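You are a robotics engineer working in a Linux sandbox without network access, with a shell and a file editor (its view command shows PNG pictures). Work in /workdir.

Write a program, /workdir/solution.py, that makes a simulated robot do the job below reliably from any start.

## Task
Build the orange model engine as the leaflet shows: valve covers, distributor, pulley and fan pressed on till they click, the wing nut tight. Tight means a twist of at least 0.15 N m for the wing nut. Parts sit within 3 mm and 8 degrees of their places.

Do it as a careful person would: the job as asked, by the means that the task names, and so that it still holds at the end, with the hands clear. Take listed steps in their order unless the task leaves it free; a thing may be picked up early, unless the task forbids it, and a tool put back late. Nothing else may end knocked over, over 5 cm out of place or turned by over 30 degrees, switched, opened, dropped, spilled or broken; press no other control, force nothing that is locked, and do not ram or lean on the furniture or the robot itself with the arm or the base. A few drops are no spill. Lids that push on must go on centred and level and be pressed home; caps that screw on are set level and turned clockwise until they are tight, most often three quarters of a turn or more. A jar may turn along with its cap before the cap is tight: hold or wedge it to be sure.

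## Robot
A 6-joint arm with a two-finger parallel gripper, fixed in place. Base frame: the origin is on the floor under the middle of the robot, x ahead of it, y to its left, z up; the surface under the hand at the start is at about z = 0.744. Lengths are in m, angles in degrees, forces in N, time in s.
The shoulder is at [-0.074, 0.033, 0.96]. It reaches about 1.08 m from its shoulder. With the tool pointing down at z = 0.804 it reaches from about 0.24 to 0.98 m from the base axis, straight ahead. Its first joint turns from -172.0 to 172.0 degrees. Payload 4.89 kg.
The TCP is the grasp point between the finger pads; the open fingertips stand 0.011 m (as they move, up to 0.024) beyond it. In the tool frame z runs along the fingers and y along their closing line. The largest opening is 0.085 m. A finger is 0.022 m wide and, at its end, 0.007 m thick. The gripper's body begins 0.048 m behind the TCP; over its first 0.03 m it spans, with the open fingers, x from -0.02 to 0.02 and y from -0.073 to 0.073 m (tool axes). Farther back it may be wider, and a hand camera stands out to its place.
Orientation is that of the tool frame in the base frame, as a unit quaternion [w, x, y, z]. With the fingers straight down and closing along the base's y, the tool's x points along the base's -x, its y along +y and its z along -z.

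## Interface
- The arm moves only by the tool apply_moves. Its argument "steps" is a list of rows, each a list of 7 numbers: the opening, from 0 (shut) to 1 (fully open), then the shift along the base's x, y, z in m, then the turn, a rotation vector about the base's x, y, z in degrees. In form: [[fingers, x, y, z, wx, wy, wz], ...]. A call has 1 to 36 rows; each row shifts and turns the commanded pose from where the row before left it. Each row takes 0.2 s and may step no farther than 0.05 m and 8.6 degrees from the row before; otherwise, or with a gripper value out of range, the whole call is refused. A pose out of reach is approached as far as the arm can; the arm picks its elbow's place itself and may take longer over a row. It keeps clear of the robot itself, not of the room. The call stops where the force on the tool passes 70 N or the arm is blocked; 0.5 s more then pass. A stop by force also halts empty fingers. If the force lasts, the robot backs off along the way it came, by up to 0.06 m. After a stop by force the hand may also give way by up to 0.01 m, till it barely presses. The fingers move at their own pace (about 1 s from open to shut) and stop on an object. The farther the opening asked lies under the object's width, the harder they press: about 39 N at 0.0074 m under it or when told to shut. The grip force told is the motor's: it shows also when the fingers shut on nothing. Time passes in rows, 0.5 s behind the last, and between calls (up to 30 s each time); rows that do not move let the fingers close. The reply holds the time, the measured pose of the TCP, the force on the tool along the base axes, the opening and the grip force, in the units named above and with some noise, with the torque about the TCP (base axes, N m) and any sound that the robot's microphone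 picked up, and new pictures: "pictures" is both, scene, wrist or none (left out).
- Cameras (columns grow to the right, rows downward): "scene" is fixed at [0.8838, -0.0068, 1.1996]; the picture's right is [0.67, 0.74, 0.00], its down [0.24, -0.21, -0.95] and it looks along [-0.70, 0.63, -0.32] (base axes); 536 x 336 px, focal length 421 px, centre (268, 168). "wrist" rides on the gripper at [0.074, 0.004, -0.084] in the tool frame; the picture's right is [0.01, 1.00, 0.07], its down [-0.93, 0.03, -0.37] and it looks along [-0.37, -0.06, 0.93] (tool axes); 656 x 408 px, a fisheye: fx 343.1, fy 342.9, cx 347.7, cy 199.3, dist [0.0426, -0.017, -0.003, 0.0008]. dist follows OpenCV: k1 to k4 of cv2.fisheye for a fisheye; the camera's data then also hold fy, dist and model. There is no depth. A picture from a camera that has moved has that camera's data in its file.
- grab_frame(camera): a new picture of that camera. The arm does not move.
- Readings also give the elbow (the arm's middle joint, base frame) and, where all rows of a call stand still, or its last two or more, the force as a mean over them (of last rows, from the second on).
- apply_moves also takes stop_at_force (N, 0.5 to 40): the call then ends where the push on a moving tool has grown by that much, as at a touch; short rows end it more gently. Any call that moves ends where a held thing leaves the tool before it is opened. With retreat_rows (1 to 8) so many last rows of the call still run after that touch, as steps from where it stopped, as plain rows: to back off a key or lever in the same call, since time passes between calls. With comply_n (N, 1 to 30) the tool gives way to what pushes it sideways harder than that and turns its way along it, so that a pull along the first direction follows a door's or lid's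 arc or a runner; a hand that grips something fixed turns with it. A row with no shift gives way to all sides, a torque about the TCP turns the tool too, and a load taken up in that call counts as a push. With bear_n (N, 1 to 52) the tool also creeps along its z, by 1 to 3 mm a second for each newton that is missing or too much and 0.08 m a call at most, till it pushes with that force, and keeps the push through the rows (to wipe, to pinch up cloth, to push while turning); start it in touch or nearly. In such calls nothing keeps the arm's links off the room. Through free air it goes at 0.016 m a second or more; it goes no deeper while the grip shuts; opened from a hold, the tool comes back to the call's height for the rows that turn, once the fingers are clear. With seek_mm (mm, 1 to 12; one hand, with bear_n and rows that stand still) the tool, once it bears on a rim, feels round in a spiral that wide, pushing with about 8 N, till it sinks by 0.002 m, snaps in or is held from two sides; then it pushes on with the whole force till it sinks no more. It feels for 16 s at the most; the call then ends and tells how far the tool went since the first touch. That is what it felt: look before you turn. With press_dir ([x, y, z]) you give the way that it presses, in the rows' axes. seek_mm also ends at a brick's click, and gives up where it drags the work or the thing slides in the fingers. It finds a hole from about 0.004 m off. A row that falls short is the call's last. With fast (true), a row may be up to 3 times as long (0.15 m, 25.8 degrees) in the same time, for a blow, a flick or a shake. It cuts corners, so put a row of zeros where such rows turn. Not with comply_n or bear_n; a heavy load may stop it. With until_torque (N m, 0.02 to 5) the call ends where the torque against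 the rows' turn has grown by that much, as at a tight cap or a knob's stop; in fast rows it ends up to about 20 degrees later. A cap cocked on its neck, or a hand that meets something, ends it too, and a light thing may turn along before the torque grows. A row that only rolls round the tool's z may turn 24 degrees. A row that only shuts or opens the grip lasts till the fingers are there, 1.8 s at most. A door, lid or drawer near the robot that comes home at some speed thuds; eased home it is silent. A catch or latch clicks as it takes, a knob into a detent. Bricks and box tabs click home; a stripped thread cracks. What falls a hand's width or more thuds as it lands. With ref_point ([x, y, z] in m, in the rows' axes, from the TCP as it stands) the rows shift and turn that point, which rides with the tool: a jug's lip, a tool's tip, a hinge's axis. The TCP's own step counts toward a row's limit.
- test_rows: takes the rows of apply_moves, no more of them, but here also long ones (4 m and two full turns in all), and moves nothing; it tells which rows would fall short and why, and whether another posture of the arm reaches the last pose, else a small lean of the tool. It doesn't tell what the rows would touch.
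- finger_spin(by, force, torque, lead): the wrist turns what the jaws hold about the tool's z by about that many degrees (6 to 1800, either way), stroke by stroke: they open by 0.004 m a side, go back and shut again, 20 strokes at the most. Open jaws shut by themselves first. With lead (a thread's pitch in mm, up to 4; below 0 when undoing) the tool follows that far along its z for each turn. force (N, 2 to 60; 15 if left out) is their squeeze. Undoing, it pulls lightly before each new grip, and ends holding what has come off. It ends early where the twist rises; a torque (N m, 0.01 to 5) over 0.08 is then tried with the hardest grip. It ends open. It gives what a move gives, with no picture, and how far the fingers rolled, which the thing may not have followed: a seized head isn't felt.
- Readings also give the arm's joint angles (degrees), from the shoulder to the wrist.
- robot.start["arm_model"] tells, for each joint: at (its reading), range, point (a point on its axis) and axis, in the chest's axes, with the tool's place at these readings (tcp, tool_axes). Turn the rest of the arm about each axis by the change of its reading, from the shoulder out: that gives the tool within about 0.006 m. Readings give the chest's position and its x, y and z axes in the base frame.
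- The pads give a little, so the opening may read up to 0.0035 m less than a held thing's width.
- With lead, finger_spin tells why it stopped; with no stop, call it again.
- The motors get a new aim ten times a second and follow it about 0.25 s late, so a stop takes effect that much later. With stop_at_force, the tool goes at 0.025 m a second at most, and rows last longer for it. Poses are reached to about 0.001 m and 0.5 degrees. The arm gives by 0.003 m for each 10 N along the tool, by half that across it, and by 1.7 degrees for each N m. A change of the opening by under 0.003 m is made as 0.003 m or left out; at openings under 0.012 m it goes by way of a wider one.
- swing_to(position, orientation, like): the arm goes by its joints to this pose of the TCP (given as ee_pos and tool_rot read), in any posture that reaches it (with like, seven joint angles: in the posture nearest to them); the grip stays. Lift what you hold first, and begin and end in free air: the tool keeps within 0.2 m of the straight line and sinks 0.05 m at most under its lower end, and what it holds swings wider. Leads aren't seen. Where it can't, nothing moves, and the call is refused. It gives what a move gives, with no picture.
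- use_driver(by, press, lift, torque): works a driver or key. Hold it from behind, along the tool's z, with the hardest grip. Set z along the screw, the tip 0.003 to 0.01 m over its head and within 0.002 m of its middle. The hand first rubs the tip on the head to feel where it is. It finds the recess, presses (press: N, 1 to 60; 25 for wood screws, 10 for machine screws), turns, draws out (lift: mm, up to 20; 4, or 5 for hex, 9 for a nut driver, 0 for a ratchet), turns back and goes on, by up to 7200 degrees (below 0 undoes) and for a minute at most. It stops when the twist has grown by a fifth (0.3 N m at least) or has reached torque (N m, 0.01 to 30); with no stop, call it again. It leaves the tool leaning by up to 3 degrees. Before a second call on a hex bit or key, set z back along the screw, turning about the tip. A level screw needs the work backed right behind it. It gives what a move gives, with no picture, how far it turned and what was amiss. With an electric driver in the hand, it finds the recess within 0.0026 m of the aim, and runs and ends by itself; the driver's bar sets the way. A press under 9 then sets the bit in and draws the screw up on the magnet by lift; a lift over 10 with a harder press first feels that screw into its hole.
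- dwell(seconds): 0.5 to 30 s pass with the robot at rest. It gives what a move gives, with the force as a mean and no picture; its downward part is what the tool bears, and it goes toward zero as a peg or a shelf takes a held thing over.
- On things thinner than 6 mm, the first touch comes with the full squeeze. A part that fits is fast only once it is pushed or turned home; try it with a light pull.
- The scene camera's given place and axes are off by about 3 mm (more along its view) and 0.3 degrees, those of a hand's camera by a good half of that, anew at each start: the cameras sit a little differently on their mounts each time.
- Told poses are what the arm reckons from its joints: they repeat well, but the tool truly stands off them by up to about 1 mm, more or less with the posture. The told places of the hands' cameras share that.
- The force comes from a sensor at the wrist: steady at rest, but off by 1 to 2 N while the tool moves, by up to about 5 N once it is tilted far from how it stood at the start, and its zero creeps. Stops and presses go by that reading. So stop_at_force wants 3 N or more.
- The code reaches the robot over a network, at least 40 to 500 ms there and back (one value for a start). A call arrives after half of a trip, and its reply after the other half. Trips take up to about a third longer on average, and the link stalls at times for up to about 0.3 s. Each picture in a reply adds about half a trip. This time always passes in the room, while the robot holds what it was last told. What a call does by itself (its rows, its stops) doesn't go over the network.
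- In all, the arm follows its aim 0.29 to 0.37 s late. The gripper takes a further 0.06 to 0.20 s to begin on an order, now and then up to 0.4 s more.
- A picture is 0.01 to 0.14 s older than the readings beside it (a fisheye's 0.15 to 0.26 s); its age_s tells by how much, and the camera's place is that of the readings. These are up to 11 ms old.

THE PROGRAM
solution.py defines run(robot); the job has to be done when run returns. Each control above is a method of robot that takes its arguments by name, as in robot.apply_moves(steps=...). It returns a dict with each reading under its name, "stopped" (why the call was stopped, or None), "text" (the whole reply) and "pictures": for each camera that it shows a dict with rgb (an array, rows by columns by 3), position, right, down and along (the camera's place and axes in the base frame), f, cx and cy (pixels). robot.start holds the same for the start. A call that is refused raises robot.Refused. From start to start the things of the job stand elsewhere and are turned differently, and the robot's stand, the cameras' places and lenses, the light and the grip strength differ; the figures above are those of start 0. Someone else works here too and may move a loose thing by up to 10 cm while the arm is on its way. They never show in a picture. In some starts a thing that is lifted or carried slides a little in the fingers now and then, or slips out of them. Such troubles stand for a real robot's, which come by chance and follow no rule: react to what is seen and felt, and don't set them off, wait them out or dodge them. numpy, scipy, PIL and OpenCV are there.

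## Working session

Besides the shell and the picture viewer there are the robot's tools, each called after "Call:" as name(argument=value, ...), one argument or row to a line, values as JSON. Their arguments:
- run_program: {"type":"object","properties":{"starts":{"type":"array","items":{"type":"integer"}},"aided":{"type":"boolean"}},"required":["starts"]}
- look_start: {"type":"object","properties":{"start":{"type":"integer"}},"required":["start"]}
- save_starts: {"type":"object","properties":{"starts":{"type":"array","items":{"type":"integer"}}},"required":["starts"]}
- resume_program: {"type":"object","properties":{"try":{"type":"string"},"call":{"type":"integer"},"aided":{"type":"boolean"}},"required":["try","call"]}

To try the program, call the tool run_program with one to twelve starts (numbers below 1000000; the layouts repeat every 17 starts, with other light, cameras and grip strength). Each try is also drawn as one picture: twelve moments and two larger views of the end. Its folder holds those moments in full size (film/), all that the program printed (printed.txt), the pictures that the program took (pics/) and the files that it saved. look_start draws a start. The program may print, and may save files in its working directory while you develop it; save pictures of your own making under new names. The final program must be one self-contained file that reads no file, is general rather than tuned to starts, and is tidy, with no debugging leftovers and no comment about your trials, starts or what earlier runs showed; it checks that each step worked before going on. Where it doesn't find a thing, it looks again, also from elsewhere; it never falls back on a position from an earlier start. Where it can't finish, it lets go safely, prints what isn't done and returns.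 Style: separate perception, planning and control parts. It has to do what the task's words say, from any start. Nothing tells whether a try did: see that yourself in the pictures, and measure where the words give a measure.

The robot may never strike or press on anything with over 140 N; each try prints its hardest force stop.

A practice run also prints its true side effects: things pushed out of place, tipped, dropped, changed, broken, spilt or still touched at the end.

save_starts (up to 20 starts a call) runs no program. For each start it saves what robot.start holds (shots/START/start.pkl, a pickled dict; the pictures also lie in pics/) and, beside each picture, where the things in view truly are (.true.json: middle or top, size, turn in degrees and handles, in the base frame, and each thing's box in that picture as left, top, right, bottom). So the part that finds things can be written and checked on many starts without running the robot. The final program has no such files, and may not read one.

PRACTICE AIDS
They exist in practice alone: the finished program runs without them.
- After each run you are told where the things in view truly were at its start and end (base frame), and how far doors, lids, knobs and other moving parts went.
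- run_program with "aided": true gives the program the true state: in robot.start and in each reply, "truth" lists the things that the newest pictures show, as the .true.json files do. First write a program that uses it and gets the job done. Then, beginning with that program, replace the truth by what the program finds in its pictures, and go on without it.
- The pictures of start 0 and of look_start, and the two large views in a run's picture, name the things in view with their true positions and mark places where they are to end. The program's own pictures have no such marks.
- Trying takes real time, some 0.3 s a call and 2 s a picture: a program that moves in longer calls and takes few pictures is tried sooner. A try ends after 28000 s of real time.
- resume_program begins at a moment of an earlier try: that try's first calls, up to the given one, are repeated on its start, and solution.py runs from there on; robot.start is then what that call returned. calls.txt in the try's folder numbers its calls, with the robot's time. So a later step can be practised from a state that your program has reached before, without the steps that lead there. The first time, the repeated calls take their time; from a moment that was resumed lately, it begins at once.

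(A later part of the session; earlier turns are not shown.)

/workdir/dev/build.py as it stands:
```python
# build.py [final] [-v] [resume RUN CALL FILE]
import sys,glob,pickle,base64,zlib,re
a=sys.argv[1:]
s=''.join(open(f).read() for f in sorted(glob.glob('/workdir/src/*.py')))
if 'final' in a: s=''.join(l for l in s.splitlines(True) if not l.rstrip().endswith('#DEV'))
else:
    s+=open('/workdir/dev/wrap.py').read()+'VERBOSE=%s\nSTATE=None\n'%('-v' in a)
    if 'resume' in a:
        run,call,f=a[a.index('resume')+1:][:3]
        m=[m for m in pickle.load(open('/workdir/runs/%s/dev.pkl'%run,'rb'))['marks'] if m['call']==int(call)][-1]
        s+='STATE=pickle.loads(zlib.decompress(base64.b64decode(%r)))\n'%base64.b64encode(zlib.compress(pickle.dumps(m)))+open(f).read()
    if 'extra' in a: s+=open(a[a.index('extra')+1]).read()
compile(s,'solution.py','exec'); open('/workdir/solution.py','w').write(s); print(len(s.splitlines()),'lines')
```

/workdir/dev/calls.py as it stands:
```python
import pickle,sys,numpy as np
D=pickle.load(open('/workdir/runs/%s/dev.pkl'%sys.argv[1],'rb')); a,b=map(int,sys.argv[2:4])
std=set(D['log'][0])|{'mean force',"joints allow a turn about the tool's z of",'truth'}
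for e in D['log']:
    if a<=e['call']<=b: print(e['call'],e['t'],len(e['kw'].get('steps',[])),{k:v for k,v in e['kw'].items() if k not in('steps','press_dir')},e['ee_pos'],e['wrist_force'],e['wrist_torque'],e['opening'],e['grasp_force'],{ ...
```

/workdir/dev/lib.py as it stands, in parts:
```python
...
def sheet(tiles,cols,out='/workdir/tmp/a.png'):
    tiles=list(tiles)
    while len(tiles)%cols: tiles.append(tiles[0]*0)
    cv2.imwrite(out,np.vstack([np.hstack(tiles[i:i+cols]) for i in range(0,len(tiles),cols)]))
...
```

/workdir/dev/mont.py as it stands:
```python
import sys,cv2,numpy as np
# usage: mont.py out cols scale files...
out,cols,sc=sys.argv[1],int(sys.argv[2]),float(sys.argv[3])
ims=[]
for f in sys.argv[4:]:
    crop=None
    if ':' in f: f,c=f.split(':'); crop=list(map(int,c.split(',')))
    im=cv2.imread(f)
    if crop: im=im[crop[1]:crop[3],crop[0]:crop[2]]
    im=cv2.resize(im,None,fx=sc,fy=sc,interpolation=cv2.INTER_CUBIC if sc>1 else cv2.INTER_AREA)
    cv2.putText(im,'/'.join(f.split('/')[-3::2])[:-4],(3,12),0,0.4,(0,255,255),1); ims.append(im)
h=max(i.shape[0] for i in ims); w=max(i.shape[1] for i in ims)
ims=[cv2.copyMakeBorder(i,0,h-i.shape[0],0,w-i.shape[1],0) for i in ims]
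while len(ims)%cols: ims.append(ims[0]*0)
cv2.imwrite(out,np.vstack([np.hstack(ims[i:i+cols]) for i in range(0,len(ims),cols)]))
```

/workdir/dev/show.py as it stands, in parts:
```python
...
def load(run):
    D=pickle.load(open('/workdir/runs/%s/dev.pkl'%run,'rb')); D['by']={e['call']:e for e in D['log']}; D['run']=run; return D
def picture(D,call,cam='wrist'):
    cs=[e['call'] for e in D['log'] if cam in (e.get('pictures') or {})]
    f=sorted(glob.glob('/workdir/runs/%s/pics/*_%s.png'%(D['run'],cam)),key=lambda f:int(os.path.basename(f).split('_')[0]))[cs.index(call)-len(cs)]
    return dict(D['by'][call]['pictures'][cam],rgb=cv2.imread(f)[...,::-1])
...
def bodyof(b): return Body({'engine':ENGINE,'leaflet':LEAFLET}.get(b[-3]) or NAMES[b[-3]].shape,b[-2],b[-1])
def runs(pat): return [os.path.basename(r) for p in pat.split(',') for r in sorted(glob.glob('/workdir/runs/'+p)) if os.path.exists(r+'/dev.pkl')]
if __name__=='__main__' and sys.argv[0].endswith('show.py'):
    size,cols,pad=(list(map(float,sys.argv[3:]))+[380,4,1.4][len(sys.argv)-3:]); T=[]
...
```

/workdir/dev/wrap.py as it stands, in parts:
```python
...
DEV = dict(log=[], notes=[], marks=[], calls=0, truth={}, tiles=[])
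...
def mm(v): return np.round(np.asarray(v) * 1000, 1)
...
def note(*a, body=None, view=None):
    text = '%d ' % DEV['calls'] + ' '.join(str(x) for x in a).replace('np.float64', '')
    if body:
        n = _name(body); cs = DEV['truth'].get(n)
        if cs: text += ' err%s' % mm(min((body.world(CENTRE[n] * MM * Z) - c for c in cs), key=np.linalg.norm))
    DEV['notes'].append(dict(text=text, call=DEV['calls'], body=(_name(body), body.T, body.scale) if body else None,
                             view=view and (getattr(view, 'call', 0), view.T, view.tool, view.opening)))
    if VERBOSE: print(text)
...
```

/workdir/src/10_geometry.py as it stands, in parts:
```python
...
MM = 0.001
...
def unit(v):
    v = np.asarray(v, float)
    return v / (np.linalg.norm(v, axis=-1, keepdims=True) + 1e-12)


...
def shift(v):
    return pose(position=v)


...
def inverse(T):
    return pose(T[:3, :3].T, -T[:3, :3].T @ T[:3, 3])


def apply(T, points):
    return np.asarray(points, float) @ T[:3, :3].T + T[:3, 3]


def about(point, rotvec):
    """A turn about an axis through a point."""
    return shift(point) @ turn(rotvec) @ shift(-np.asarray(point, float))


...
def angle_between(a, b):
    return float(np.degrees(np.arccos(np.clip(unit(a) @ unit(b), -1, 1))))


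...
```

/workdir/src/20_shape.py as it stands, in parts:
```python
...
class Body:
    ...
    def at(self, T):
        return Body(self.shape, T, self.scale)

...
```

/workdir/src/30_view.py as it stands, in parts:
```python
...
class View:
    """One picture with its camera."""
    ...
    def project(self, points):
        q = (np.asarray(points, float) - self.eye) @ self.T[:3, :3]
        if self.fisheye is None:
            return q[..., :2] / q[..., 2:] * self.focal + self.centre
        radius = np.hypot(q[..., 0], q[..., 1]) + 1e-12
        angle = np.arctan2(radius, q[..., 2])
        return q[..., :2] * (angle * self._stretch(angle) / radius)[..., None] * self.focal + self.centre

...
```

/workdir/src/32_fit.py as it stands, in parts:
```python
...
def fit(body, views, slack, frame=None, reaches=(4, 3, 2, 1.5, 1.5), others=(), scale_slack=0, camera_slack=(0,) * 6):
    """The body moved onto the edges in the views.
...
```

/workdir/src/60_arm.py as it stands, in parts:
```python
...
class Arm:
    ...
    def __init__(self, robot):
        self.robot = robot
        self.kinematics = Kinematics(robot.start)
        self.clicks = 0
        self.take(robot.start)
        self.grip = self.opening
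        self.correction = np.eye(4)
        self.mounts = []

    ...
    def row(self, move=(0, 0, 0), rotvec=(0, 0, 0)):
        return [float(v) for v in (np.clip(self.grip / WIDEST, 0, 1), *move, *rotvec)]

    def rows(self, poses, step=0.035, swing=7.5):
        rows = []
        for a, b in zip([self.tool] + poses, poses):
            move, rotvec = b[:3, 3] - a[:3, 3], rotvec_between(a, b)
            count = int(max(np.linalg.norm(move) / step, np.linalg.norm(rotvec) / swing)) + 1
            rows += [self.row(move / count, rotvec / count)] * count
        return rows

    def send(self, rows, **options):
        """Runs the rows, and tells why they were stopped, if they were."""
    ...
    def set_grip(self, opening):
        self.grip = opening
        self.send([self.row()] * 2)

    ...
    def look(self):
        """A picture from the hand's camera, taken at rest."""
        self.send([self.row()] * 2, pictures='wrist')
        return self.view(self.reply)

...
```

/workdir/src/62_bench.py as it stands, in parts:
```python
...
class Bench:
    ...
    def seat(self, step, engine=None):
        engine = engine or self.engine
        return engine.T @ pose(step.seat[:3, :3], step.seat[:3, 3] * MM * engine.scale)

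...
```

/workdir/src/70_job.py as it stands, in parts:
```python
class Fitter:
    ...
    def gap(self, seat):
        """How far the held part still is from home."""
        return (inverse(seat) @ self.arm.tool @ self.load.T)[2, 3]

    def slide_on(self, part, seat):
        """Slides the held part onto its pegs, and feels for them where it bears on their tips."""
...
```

View /workdir/tmp/a.png

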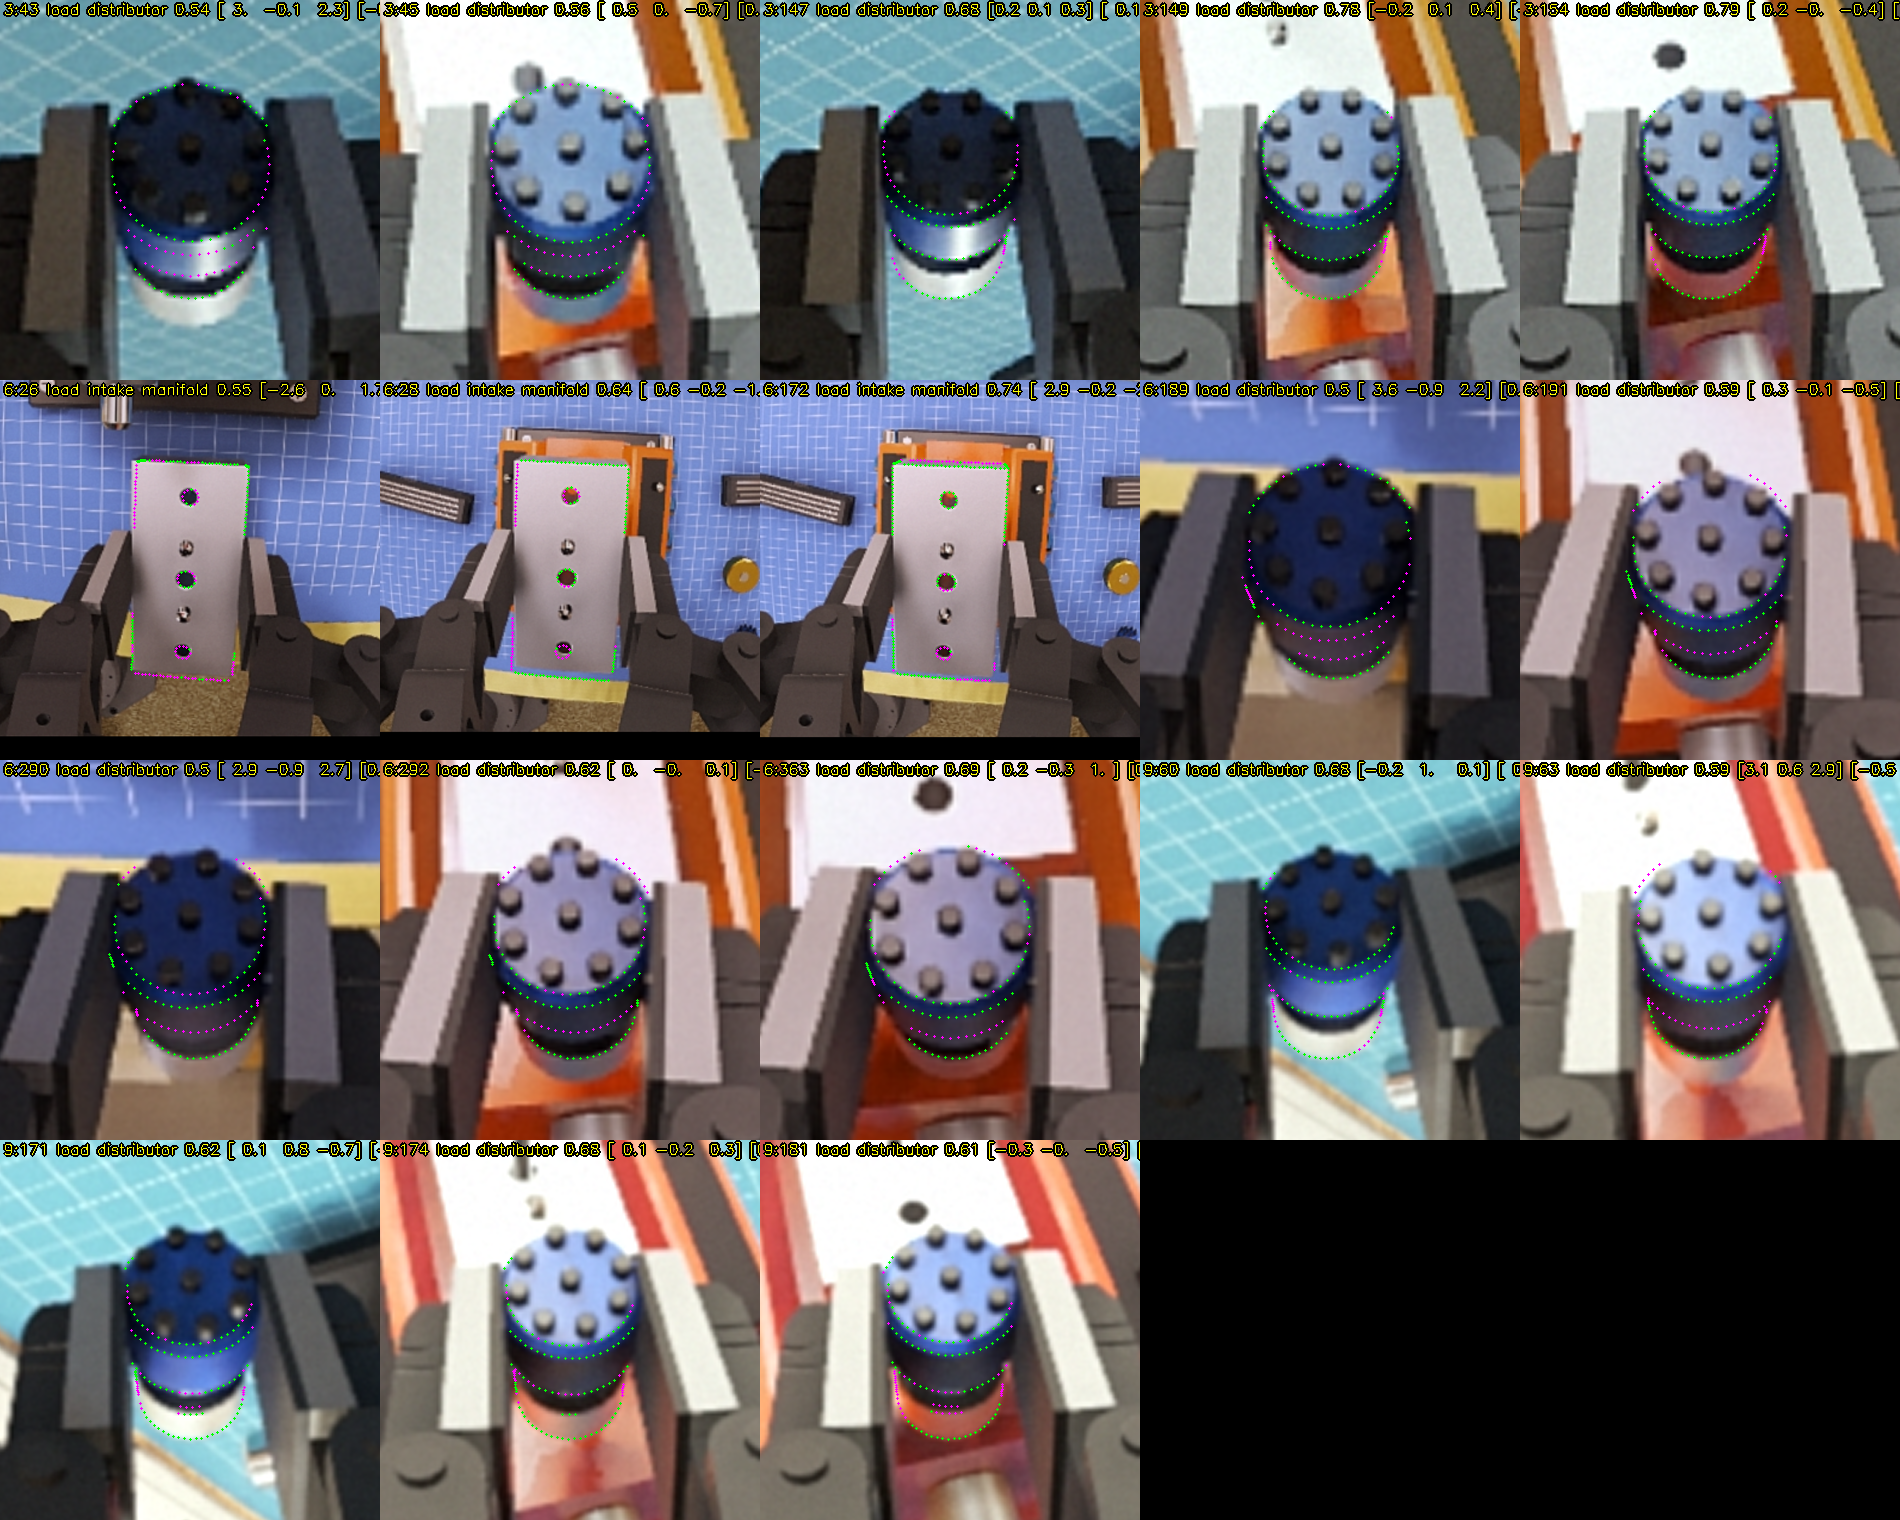

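```bash
cd /workdir && cat > dev/slips.py <<'E'
exec(open('/workdir/dev/show.py').read())
for run in runs(sys.argv[1]):
    D=load(run); L=D['log']; 
    if not D['marks']: continue
    E=bodyof(D['marks'][0]['engine']); loc=lambda p: np.round(apply(inverse(E.T),p)*1e3).astype(int)
    for i,e in enumerate(L):
        if e.get('stopped') and 'left the tool' in e['stopped']:
            n=[n for n in D['notes'] if n['call']<e['call'] and n['body'] and n['body'][0]!='engine'][-1]; name=n['body'][0]
            g=[x for x in L[:i] if x['grasp_force']<5][-1]
            after=[t for x in L[i+1:] if x.get('pictures') for t in x.get('truth') or [] if t['name']==name][:2]
            print(run,e['call'],name,e['stopped'][11:17],'of',len(e['kw']['steps']),'dt %.1f'%(e['t']-g['t']),'from',loc(g['ee_pos']),'at',loc(e['ee_pos']),e.get('heard'),L[i+1].get('heard') if i+1<len(L) else '','->',[(loc(t['centre']),t['tilt']) for t in after[:1+('cover' in name)]])
E
python dev/slips.py '010*,014*'; python dev/calls.py 014_start14 140 145; python dev/mont.py tmp/a.png 3 1 runs/014_start14/pics/14[25]_wrist.png runs/014_start14/pics/13[6-8]_wrist.png runs/014_start8/pics/030_wrist.png runs/014_start3/pics/{305,314}_wrist.png; ls runs/014_start14/pics | grep png | tr '\n' ' '
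```

```text
010_start12 81 finned valve cover row 4: of 4 dt 3.5 from [-161 -112   26] at [-161 -112   62] None  -> []
014_start15 26 intake manifold row 4: of 23 dt 6.9 from [-218 -151   30] at [-218 -152  175] None None -> [(array([-218, -151,   11]), 0)]
014_start15 206 carburetor row 13 of 21 dt 8.6 from [102 -12  25] at [154 -73  64] None None -> [(array([145, -69,  11]), 0)]
014_start15 236 round air cleaner row 13 of 18 dt 8.6 from [175  41  22] at [ 57  18 236] thud None -> [(array([109,  33,   8]), 0)]
014_start15 263 round air cleaner row 6: of 25 dt 7.9 from [109  34  24] at [121  32 238] thud None -> [(array([112,  28,   8]), 180)]
014_start15 273 round air cleaner row 4: of 4 dt 3.7 from [111  28  24] at [111  29  60] None None -> [(array([121,  27,   8]), 180)]
014_start8 26 intake manifold row 5: of 25 dt 6.2 from [-149  -85   31] at [-149  -86  207] None None -> [(array([-157, -110,   16]), 90)]
140 352.9 10 {'stop_at_force': 6} [0.2026, 0.5221, 0.807] [-0.4, -4.1, -0.7] [0.35, -0.04, -0.07] 0.0275 29.9 {'stopped in row 9': 'the force on the tool changed by as much as w'}
141 355.9 12 {'stop_at_force': 25} [0.2022, 0.524, 0.807] [-0.1, -2.9, -1.3] [0.34, -0.02, -0.04] 0.0272 30.5 {'stopped in row 11': 'the force on the tool changed by as much as w'}
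142 357.3 2 {'pictures': 'wrist'} [0.2022, 0.5238, 0.807] [-0.5, -3.0, -1.2] [0.35, -0.06, -0.08] 0.0272 37.4 {}
143 359.2 2 {} [0.2022, 0.5238, 0.807] [-0.2, -2.9, -0.9] [0.33, -0.04, -0.05] 0.044 0.1 {}
144 361.2 5 {} [0.2034, 0.4956, 0.8344] [-0.4, -3.1, -1.0] [0.35, -0.04, -0.09] 0.044 0.0 {}
145 362.6 2 {'pictures': 'wrist'} [0.2034, 0.4956, 0.8345] [-0.4, -2.9, -1.0] [0.35, -0.03, -0.09] 0.044 0.0 {}
000_scene.png 000_wrist.png 002_wrist.png 006_wrist.png 009_wrist.png 011_wrist.png 014_wrist.png 017_wrist.png 019_wrist.png 022_wrist.png 026_wrist.png 030_wrist.png 035_wrist.png 038_wrist.png 043_wrist.png 046_wrist.png 049_wrist.png 053_wrist.png 058_wrist.png 061_wrist.png 106_wrist.png 112_wrist.png 116_wrist.png 120_wrist.png 123_wrist.png 128_wrist.png 132_wrist.png 134_wrist.png 138_wrist.png 142_wrist.png 144_wrist.png 152_wrist.png 157_wrist.png 160_wrist.png 165_wrist.png 167_wrist.png 173_wrist.png 176_wrist.png 193_wrist.png 203_wrist.png 219_wrist.png 233_wrist.png 244_wrist.png [ WARN:0@0.026] global loadsave.cpp:275 findDecoder imread_('runs/014_start8/pics/030_wrist.png'): can't open/read file: check file path/integrity
Traceback (most recent call last):
  File "/workdir/dev/mont.py", line 10, in <module>
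    im=cv2.resize(im,None,fx=sc,fy=sc,interpolation=cv2.INTER_CUBIC if sc>1 else cv2.INTER_AREA)
cv2.error: OpenCV(4.12.0) /io/opencv/modules/imgproc/src/resize.cpp:4208: error: (-215:Assertion failed) !ssize.empty() in function 'resize'
```

View /workdir/tmp/a.png

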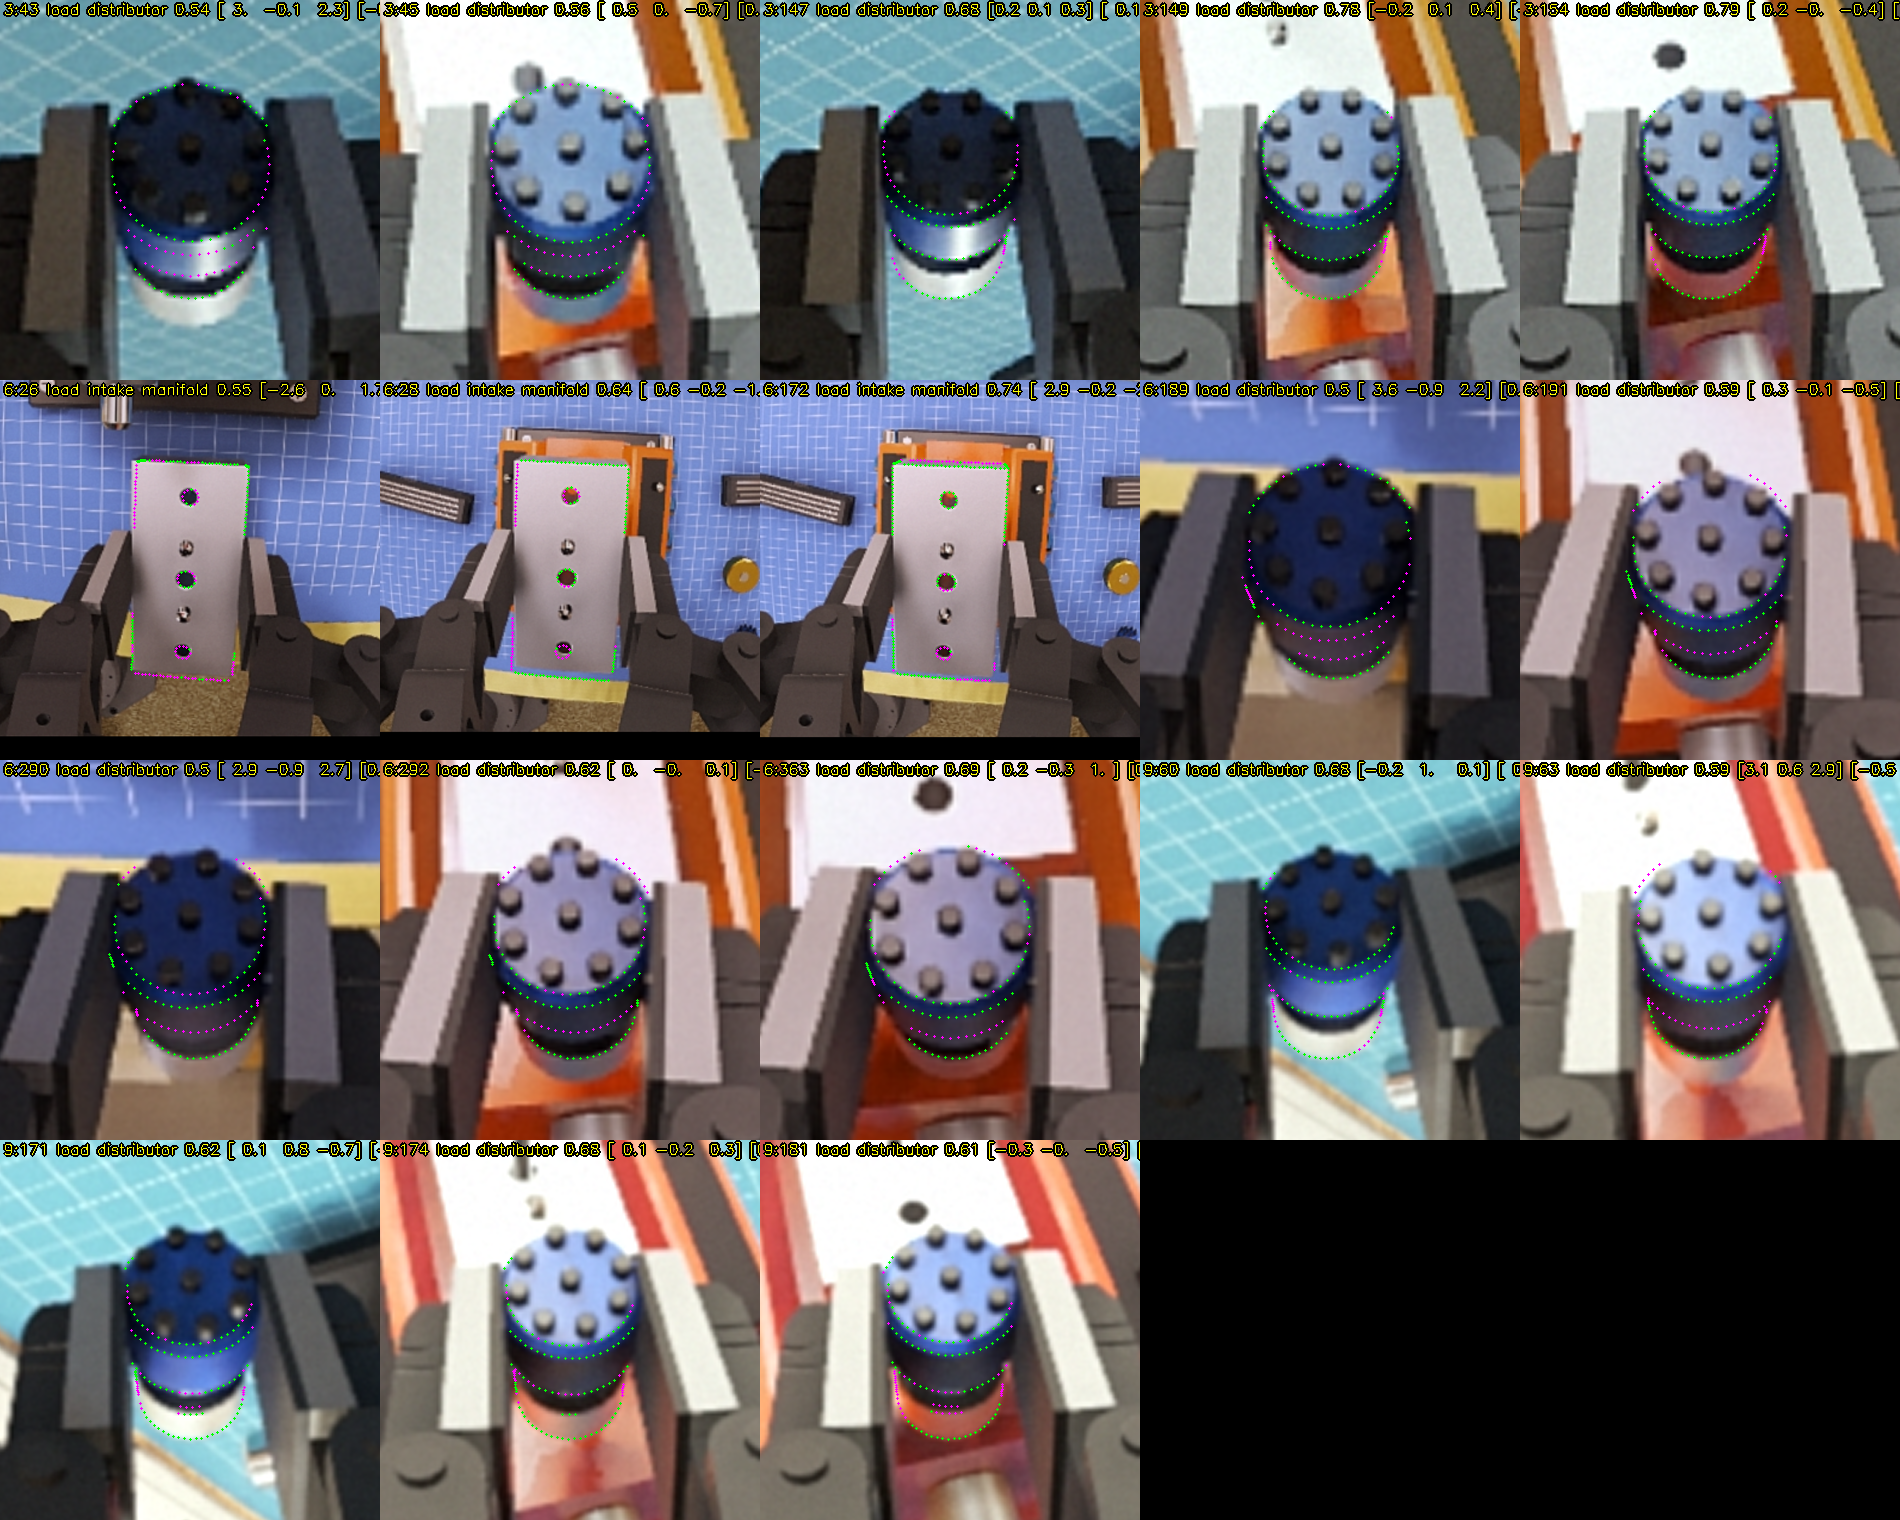

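```bash
cd /workdir && cat > dev/pics.py <<'E'
# pics.py cols scale crop(x0,y0,x1,y1 or -) RUN:c1,c2 ...
exec(open('/workdir/dev/show.py').read())
cols,sc=int(sys.argv[1]),float(sys.argv[2]); cr=[0,0,656,408] if sys.argv[3]=='-' else list(map(int,sys.argv[3].split(','))); T=[]
for a in sys.argv[4:]:
    r,cs=a.split(':'); D=load(r)
    for c in cs.split(','):
        im=cv2.resize(np.ascontiguousarray(picture(D,int(c))['rgb'][cr[1]:cr[3],cr[0]:cr[2],::-1]),None,fx=sc,fy=sc,interpolation=cv2.INTER_CUBIC if sc>=1 else cv2.INTER_AREA)
        cv2.putText(im,r[9:]+':'+c,(3,14),0,.5,(0,0,0),3); cv2.putText(im,r[9:]+':'+c,(3,14),0,.5,(0,255,255),1); T.append(im)
sheet(T,cols)
E
python dev/pics.py 4 1.3 170,80,500,340 014_start14:142,145 014_start15:255,267 014_start3:305,314,241,211
cat > tmp/t21.py <<'E'
exec(open('dev/show.py').read())
D=load('014_start3'); c=np.array(D['log'][0]['ee_pos']); out=[]
for e in D['log'][1:46]:
    d=np.array(e['kw']['steps'])[:,1:4]; c=c+d.sum(0)
    if e['stopped']: print('stop',e['stopped'][-70:]); c=np.array(e['ee_pos'])
    last=d[np.abs(d).sum(1)>1e-6][-1:] 
    print(e['call'],np.round((np.array(e['ee_pos'])-c)*1e3,1),np.round(last*1e3,0),end=' | ')
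E
python tmp/t21.py
```

```text
1 [-0.5  0.  -0. ] [[-18.  22.   2.]] | 2 [-0.3 -0.1  0.1] [] | 3 [-0.4  0.1  0.2] [[-22.  14. -14.]] | 4 [-0.2  0.1  0.3] [] | 5 [ 1.   0.7 -0.7] [[9. 3. 1.]] | 6 [ 0.8  0.7 -0.5] [] | 7 [ 0.8  0.5 -0.4] [[ -2. -20.   2.]] | 8 [ 0.8  0.6 -0.6] [] | 9 [ 0.8  0.6 -0.8] [[ 5. -4. -6.]] | 10 [ 0.7  0.6 -0.9] [] | 11 [1.1 0.2 0. ] [[6. 2. 6.]] | 12 [1.  0.2 0. ] [] | 13 [ 0.7 -0.  -0.7] [[ 7. 21. -2.]] | 14 [ 0.8 -0.1 -0.5] [] | 15 [0.6 1.1 0.4] [[ 6. -5. -1.]] | 16 [0.5 1.2 0.4] [] | 17 [1.  1.  0.2] [[ -8.  -8. -24.]] | 18 [0.9 1.  0.3] [] | 19 [1.  1.  0.4] [] | 20 [0.5 1.1 0.4] [[-5. -5. -1.]] | 21 [0.4 1.1 0.3] [] | 22 [0.  0.8 0.1] [[ 0.  0. -5.]] | 23 [-0.1  0.7  0.1] [] | 24 [0.6 1.3 0.5] [[ 0.  0. 12.]] | 25 [0.7 1.3 0.5] [] | 26 [0.6 0.2 0.8] [[  0.   0. -30.]] | 27 [0.6 0.2 0.7] [] | 28 [0.9 0.3 0.1] [[-0.  0. -3.]] | 29 [1.3 0.5 0. ] [[-0. -0.  0.]] | stop ommanded pose now lies on the row's line, as far along as the tool got
30 [0. 0. 0.] [[-0. -0. -2.]] | 31 [ 0.  -0.1  0. ] [] | 32 [ 0.  -0.1  0.1] [] | 33 [-0.4 -0.9 -0.3] [[ 0. -0. 10.]] | 34 [-0.4 -0.9 -0.3] [] | 35 [-0.2 -0.9 -0.2] [[  0.   0. -32.]] | 36 [-0.2 -1.  -0.1] [] | 37 [-0.3 -1.  -0.1] [] | 38 [-1.3 -0.1 -0.2] [[-4. -1. -1.]] | 39 [-1.3 -0.2 -0.2] [] | 40 [-0.9 -0.2 -0.5] [[ 0. -0. -4.]] | 41 [-0.9 -0.2 -0.5] [] | 42 [-0.8 -0.8 -0.7] [[ 0.  0. 12.]] | 43 [-0.8 -0.9 -0.8] [] | 44 [-0.7 -0.6 -0.6] [[  0.   0. -30.]] | 45 [-0.8 -0.6 -0.5] [] | 
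```

View /workdir/tmp/a.png

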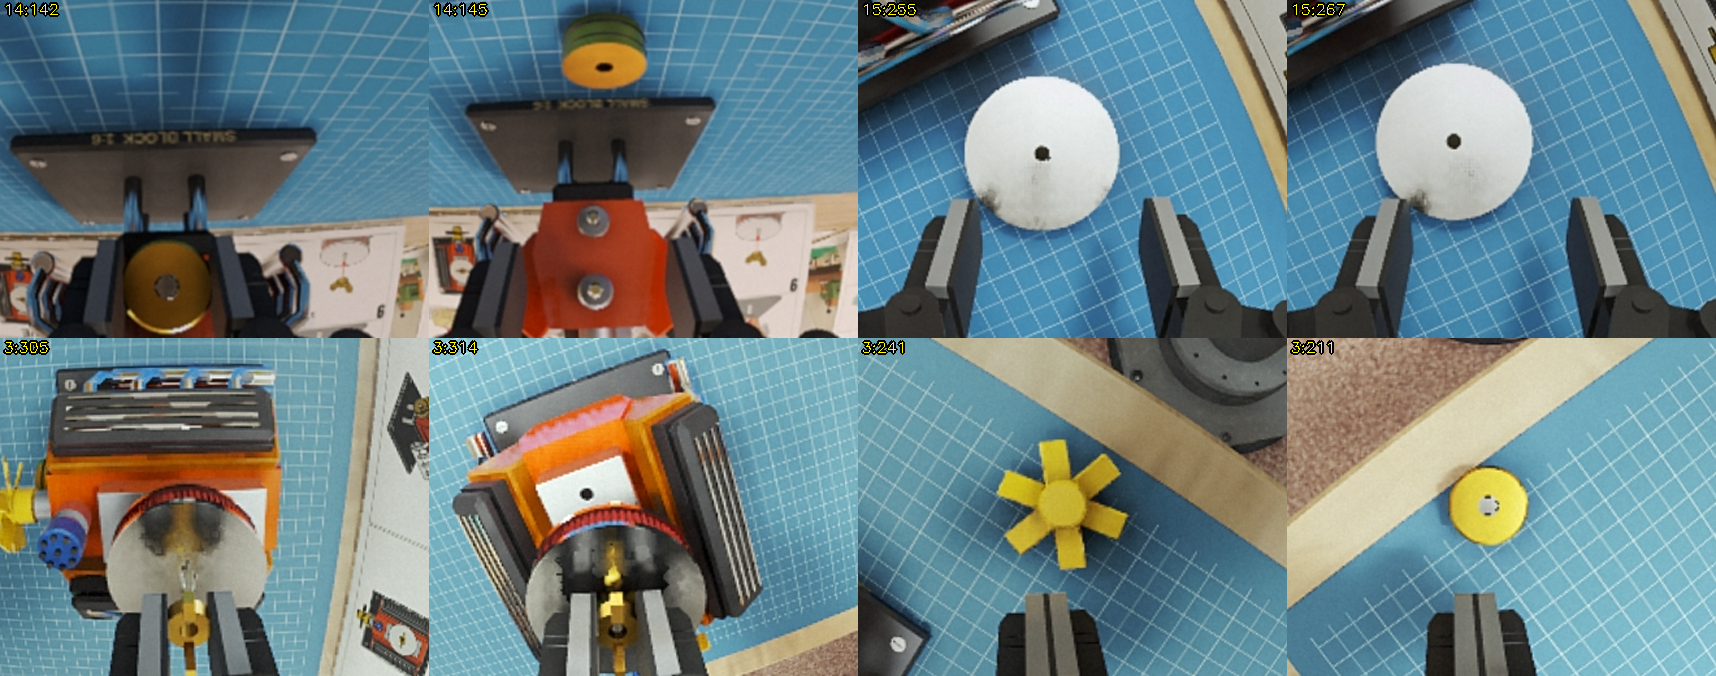

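```bash
cd /workdir && grep -E 'pregrasp air|load air' runs/014_start15/notes.txt | cut -c1-30; cat > tmp/t22.py <<'E'
exec(open('dev/show.py').read())
D=load('014_start15'); T=[]
def crop(D,c,name,size=450,r=.04):
    e=D['by'][c]; v=View(picture(D,c)); v.T=v.T@D['marks'][0]['arm']['correction']
    t=[t for t in e['truth'] if t['name']==name][0]; p=np.array(t['centre']); d=unit(p-v.eye); a=unit(np.cross(d,Z)); b=np.cross(d,a)
    x,y=np.meshgrid(*[np.linspace(-r,r,size)]*2)
    im=cv2.remap(v.rgb,v.project(p+x[...,None]*a+y[...,None]*b).astype(np.float32),None,cv2.INTER_CUBIC).clip(0,255).astype(np.uint8)[...,::-1].copy()
    cv2.putText(im,'%d tilt %d el %.0f'%(c,t['tilt'],angle_between(-d,Z)),(3,14),0,.5,(0,255,255),1); return im
if __name__=='__main__':
    sheet([crop(D,c,'round air cleaner') for c in (231,258,270,280,235,262,284,286,226,223,309,318)],4)
E
python tmp/t22.py
```

```text
231 pregrasp air cleaner 0.75 
235 load air cleaner 0.54 [-0.
258 pregrasp air cleaner 0.46 
262 load air cleaner 0.38 [-1.
270 pregrasp air cleaner 0.64 
280 pregrasp air cleaner 0.64 
284 load air cleaner 0.53 [-0.
286 load air cleaner 0.53 [ 0.
290 load air cleaner 0.44 [-0.
```

View /workdir/tmp/a.png

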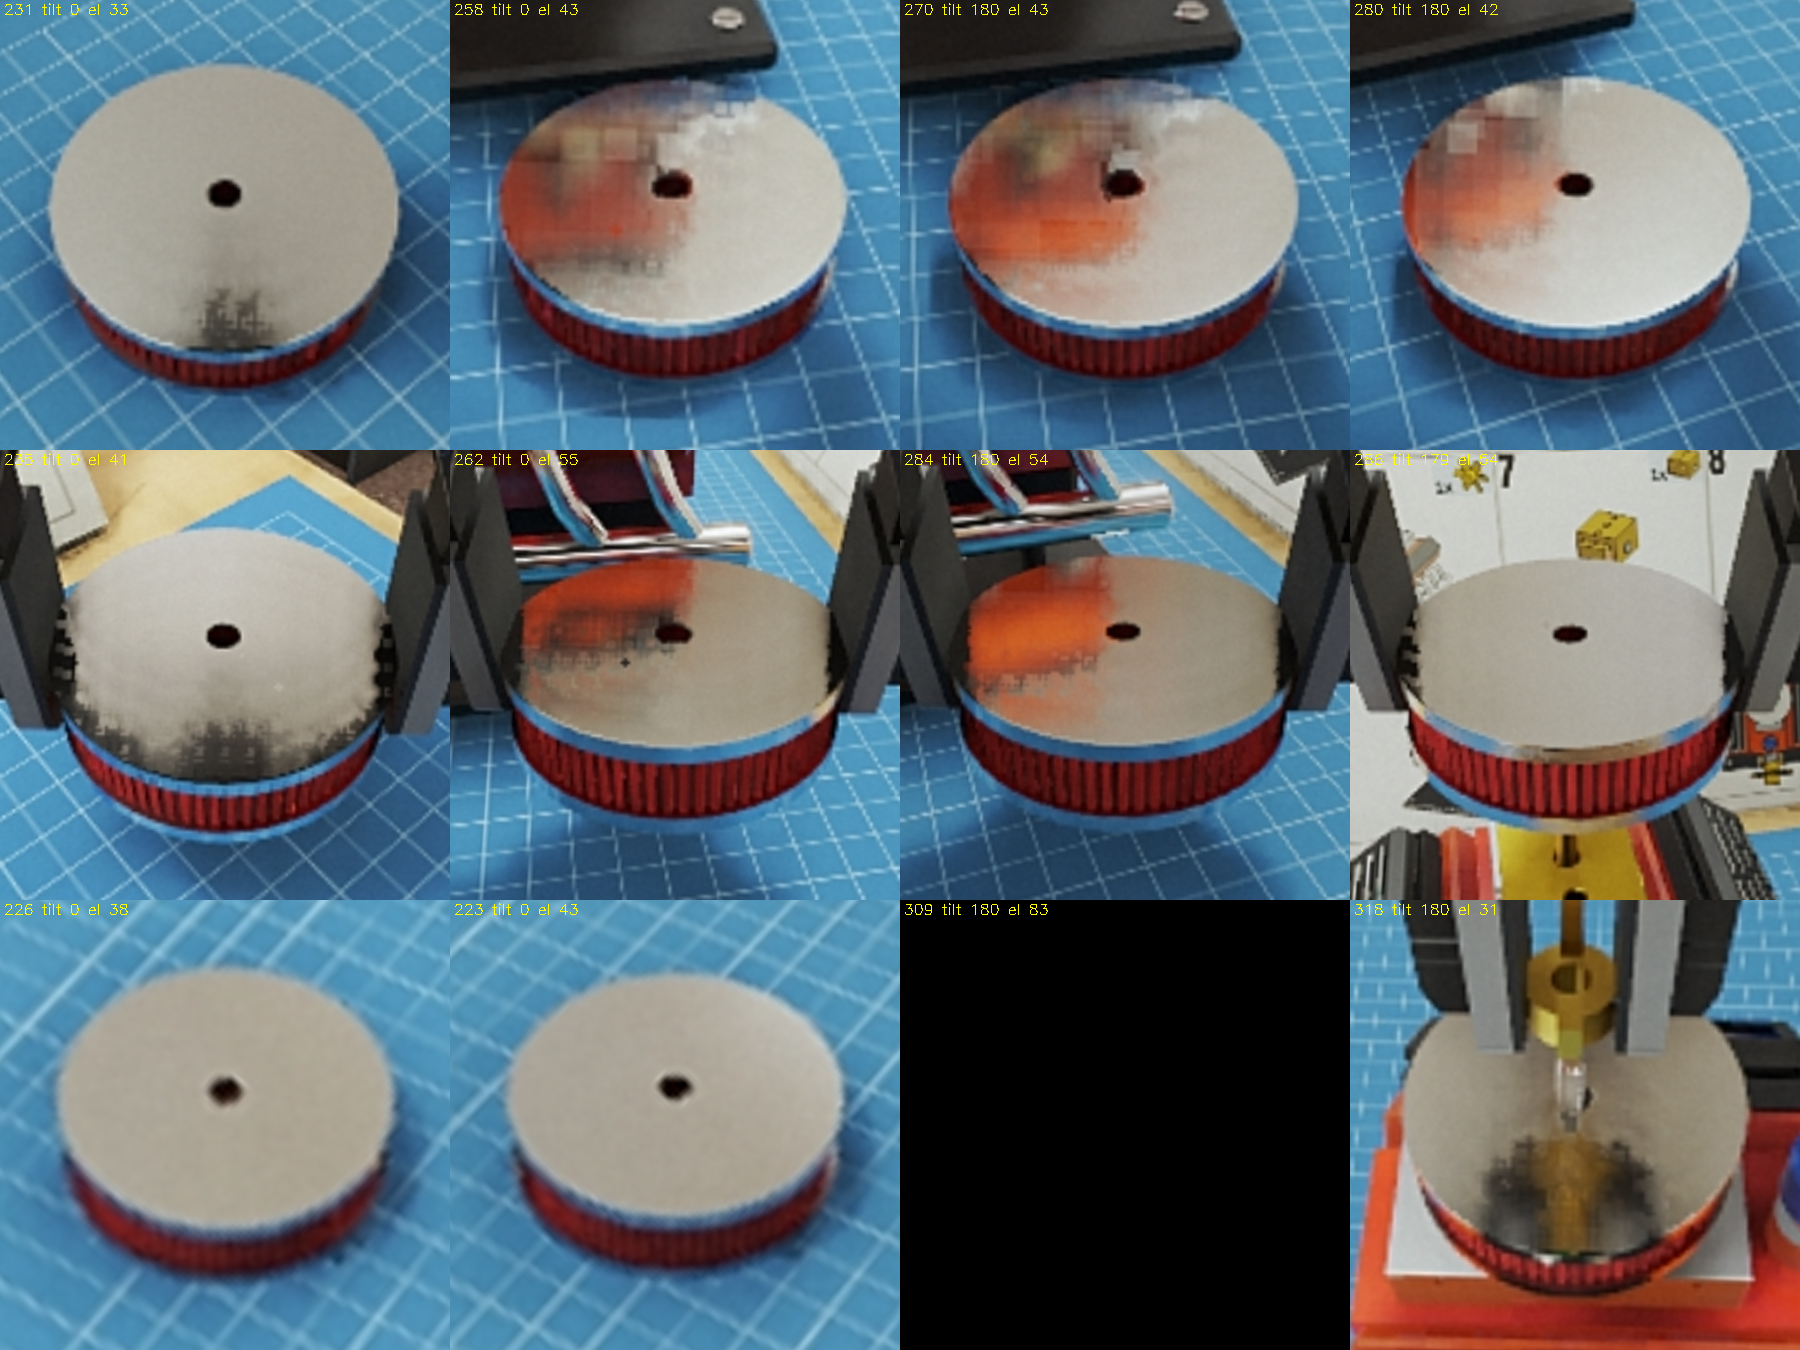

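```bash
cd /workdir && grep MARK runs/014_start3/notes.txt | tail -2; grep MARK runs/014_start14/notes.txt | tr '\n' ' '; cat > tmp/r1.py <<'E'
def resumed(f, part, transfer, seat):
    arm=f.arm; f.slide_on(part,seat)
    c=(arm.tool@f.load.T)[:3,3]; 
    def spin(a,dz,**o):
        n=int(abs(a)/8)+1
        return arm.send(arm.rows([shift(-dz*k/n*Z)@about(c,-a*k/n*Z)@arm.tool for k in range(1,n+1)],swing=8.4),**o)
    def say(t): print(t,mm(f.gap(seat)),arm.force,arm.torque,arm.reply['joint angles'][-1],mm(arm.opening),(arm.reply['stopped'] or '')[:60],arm.reply.get('heard'))
    a=90-arm.reply['joint angles'][-1]
    for k in range(16):
        s=spin(a,0.4*MM*a/180,until_torque=0.1) if a>0 else None; say('turn %d'%a)
        if s: break
        arm.set_grip(0.042); spin(-180,0); a=180
        v=arm.look(); b=fit(f.load.at(v.tool@f.load.T),[v],(.5,.5,2,.5,.5,10)); note('nut',body=b,view=v); print('  z',mm(DEV['truth']['wing nut'][0][2]-seat[2,3]-.007), mm(b.T[2,3]-seat[2,3]))
        arm.set_grip(0.003)
    for k in range(30):
        arm.send([arm.row(rotvec=-4*Z)]+[arm.row()]*2); say('fine')
        if abs(arm.torque[2])>0.9 or arm.reply.get('heard'): break
    arm.look(); arm.set_grip(0.042); arm.look()
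E
python dev/build.py resume 014_start3 306 tmp/r1.py
```

```text
294 MARK 1
306 MARK 3
16 MARK 1 28 MARK 3 34 MARK 1 46 MARK 3 86 MARK 1 86 MARK 1 99 MARK 3 106 MARK 1 118 MARK 3 126 MARK 1 126 MARK 1 138 MARK 3 145 MARK 1 161 MARK 1 161 MARK 1 170 MARK 1 170 MARK 1 185 MARK 1 185 MARK 1 198 MARK 1 198 MARK 1 1790 lines
```

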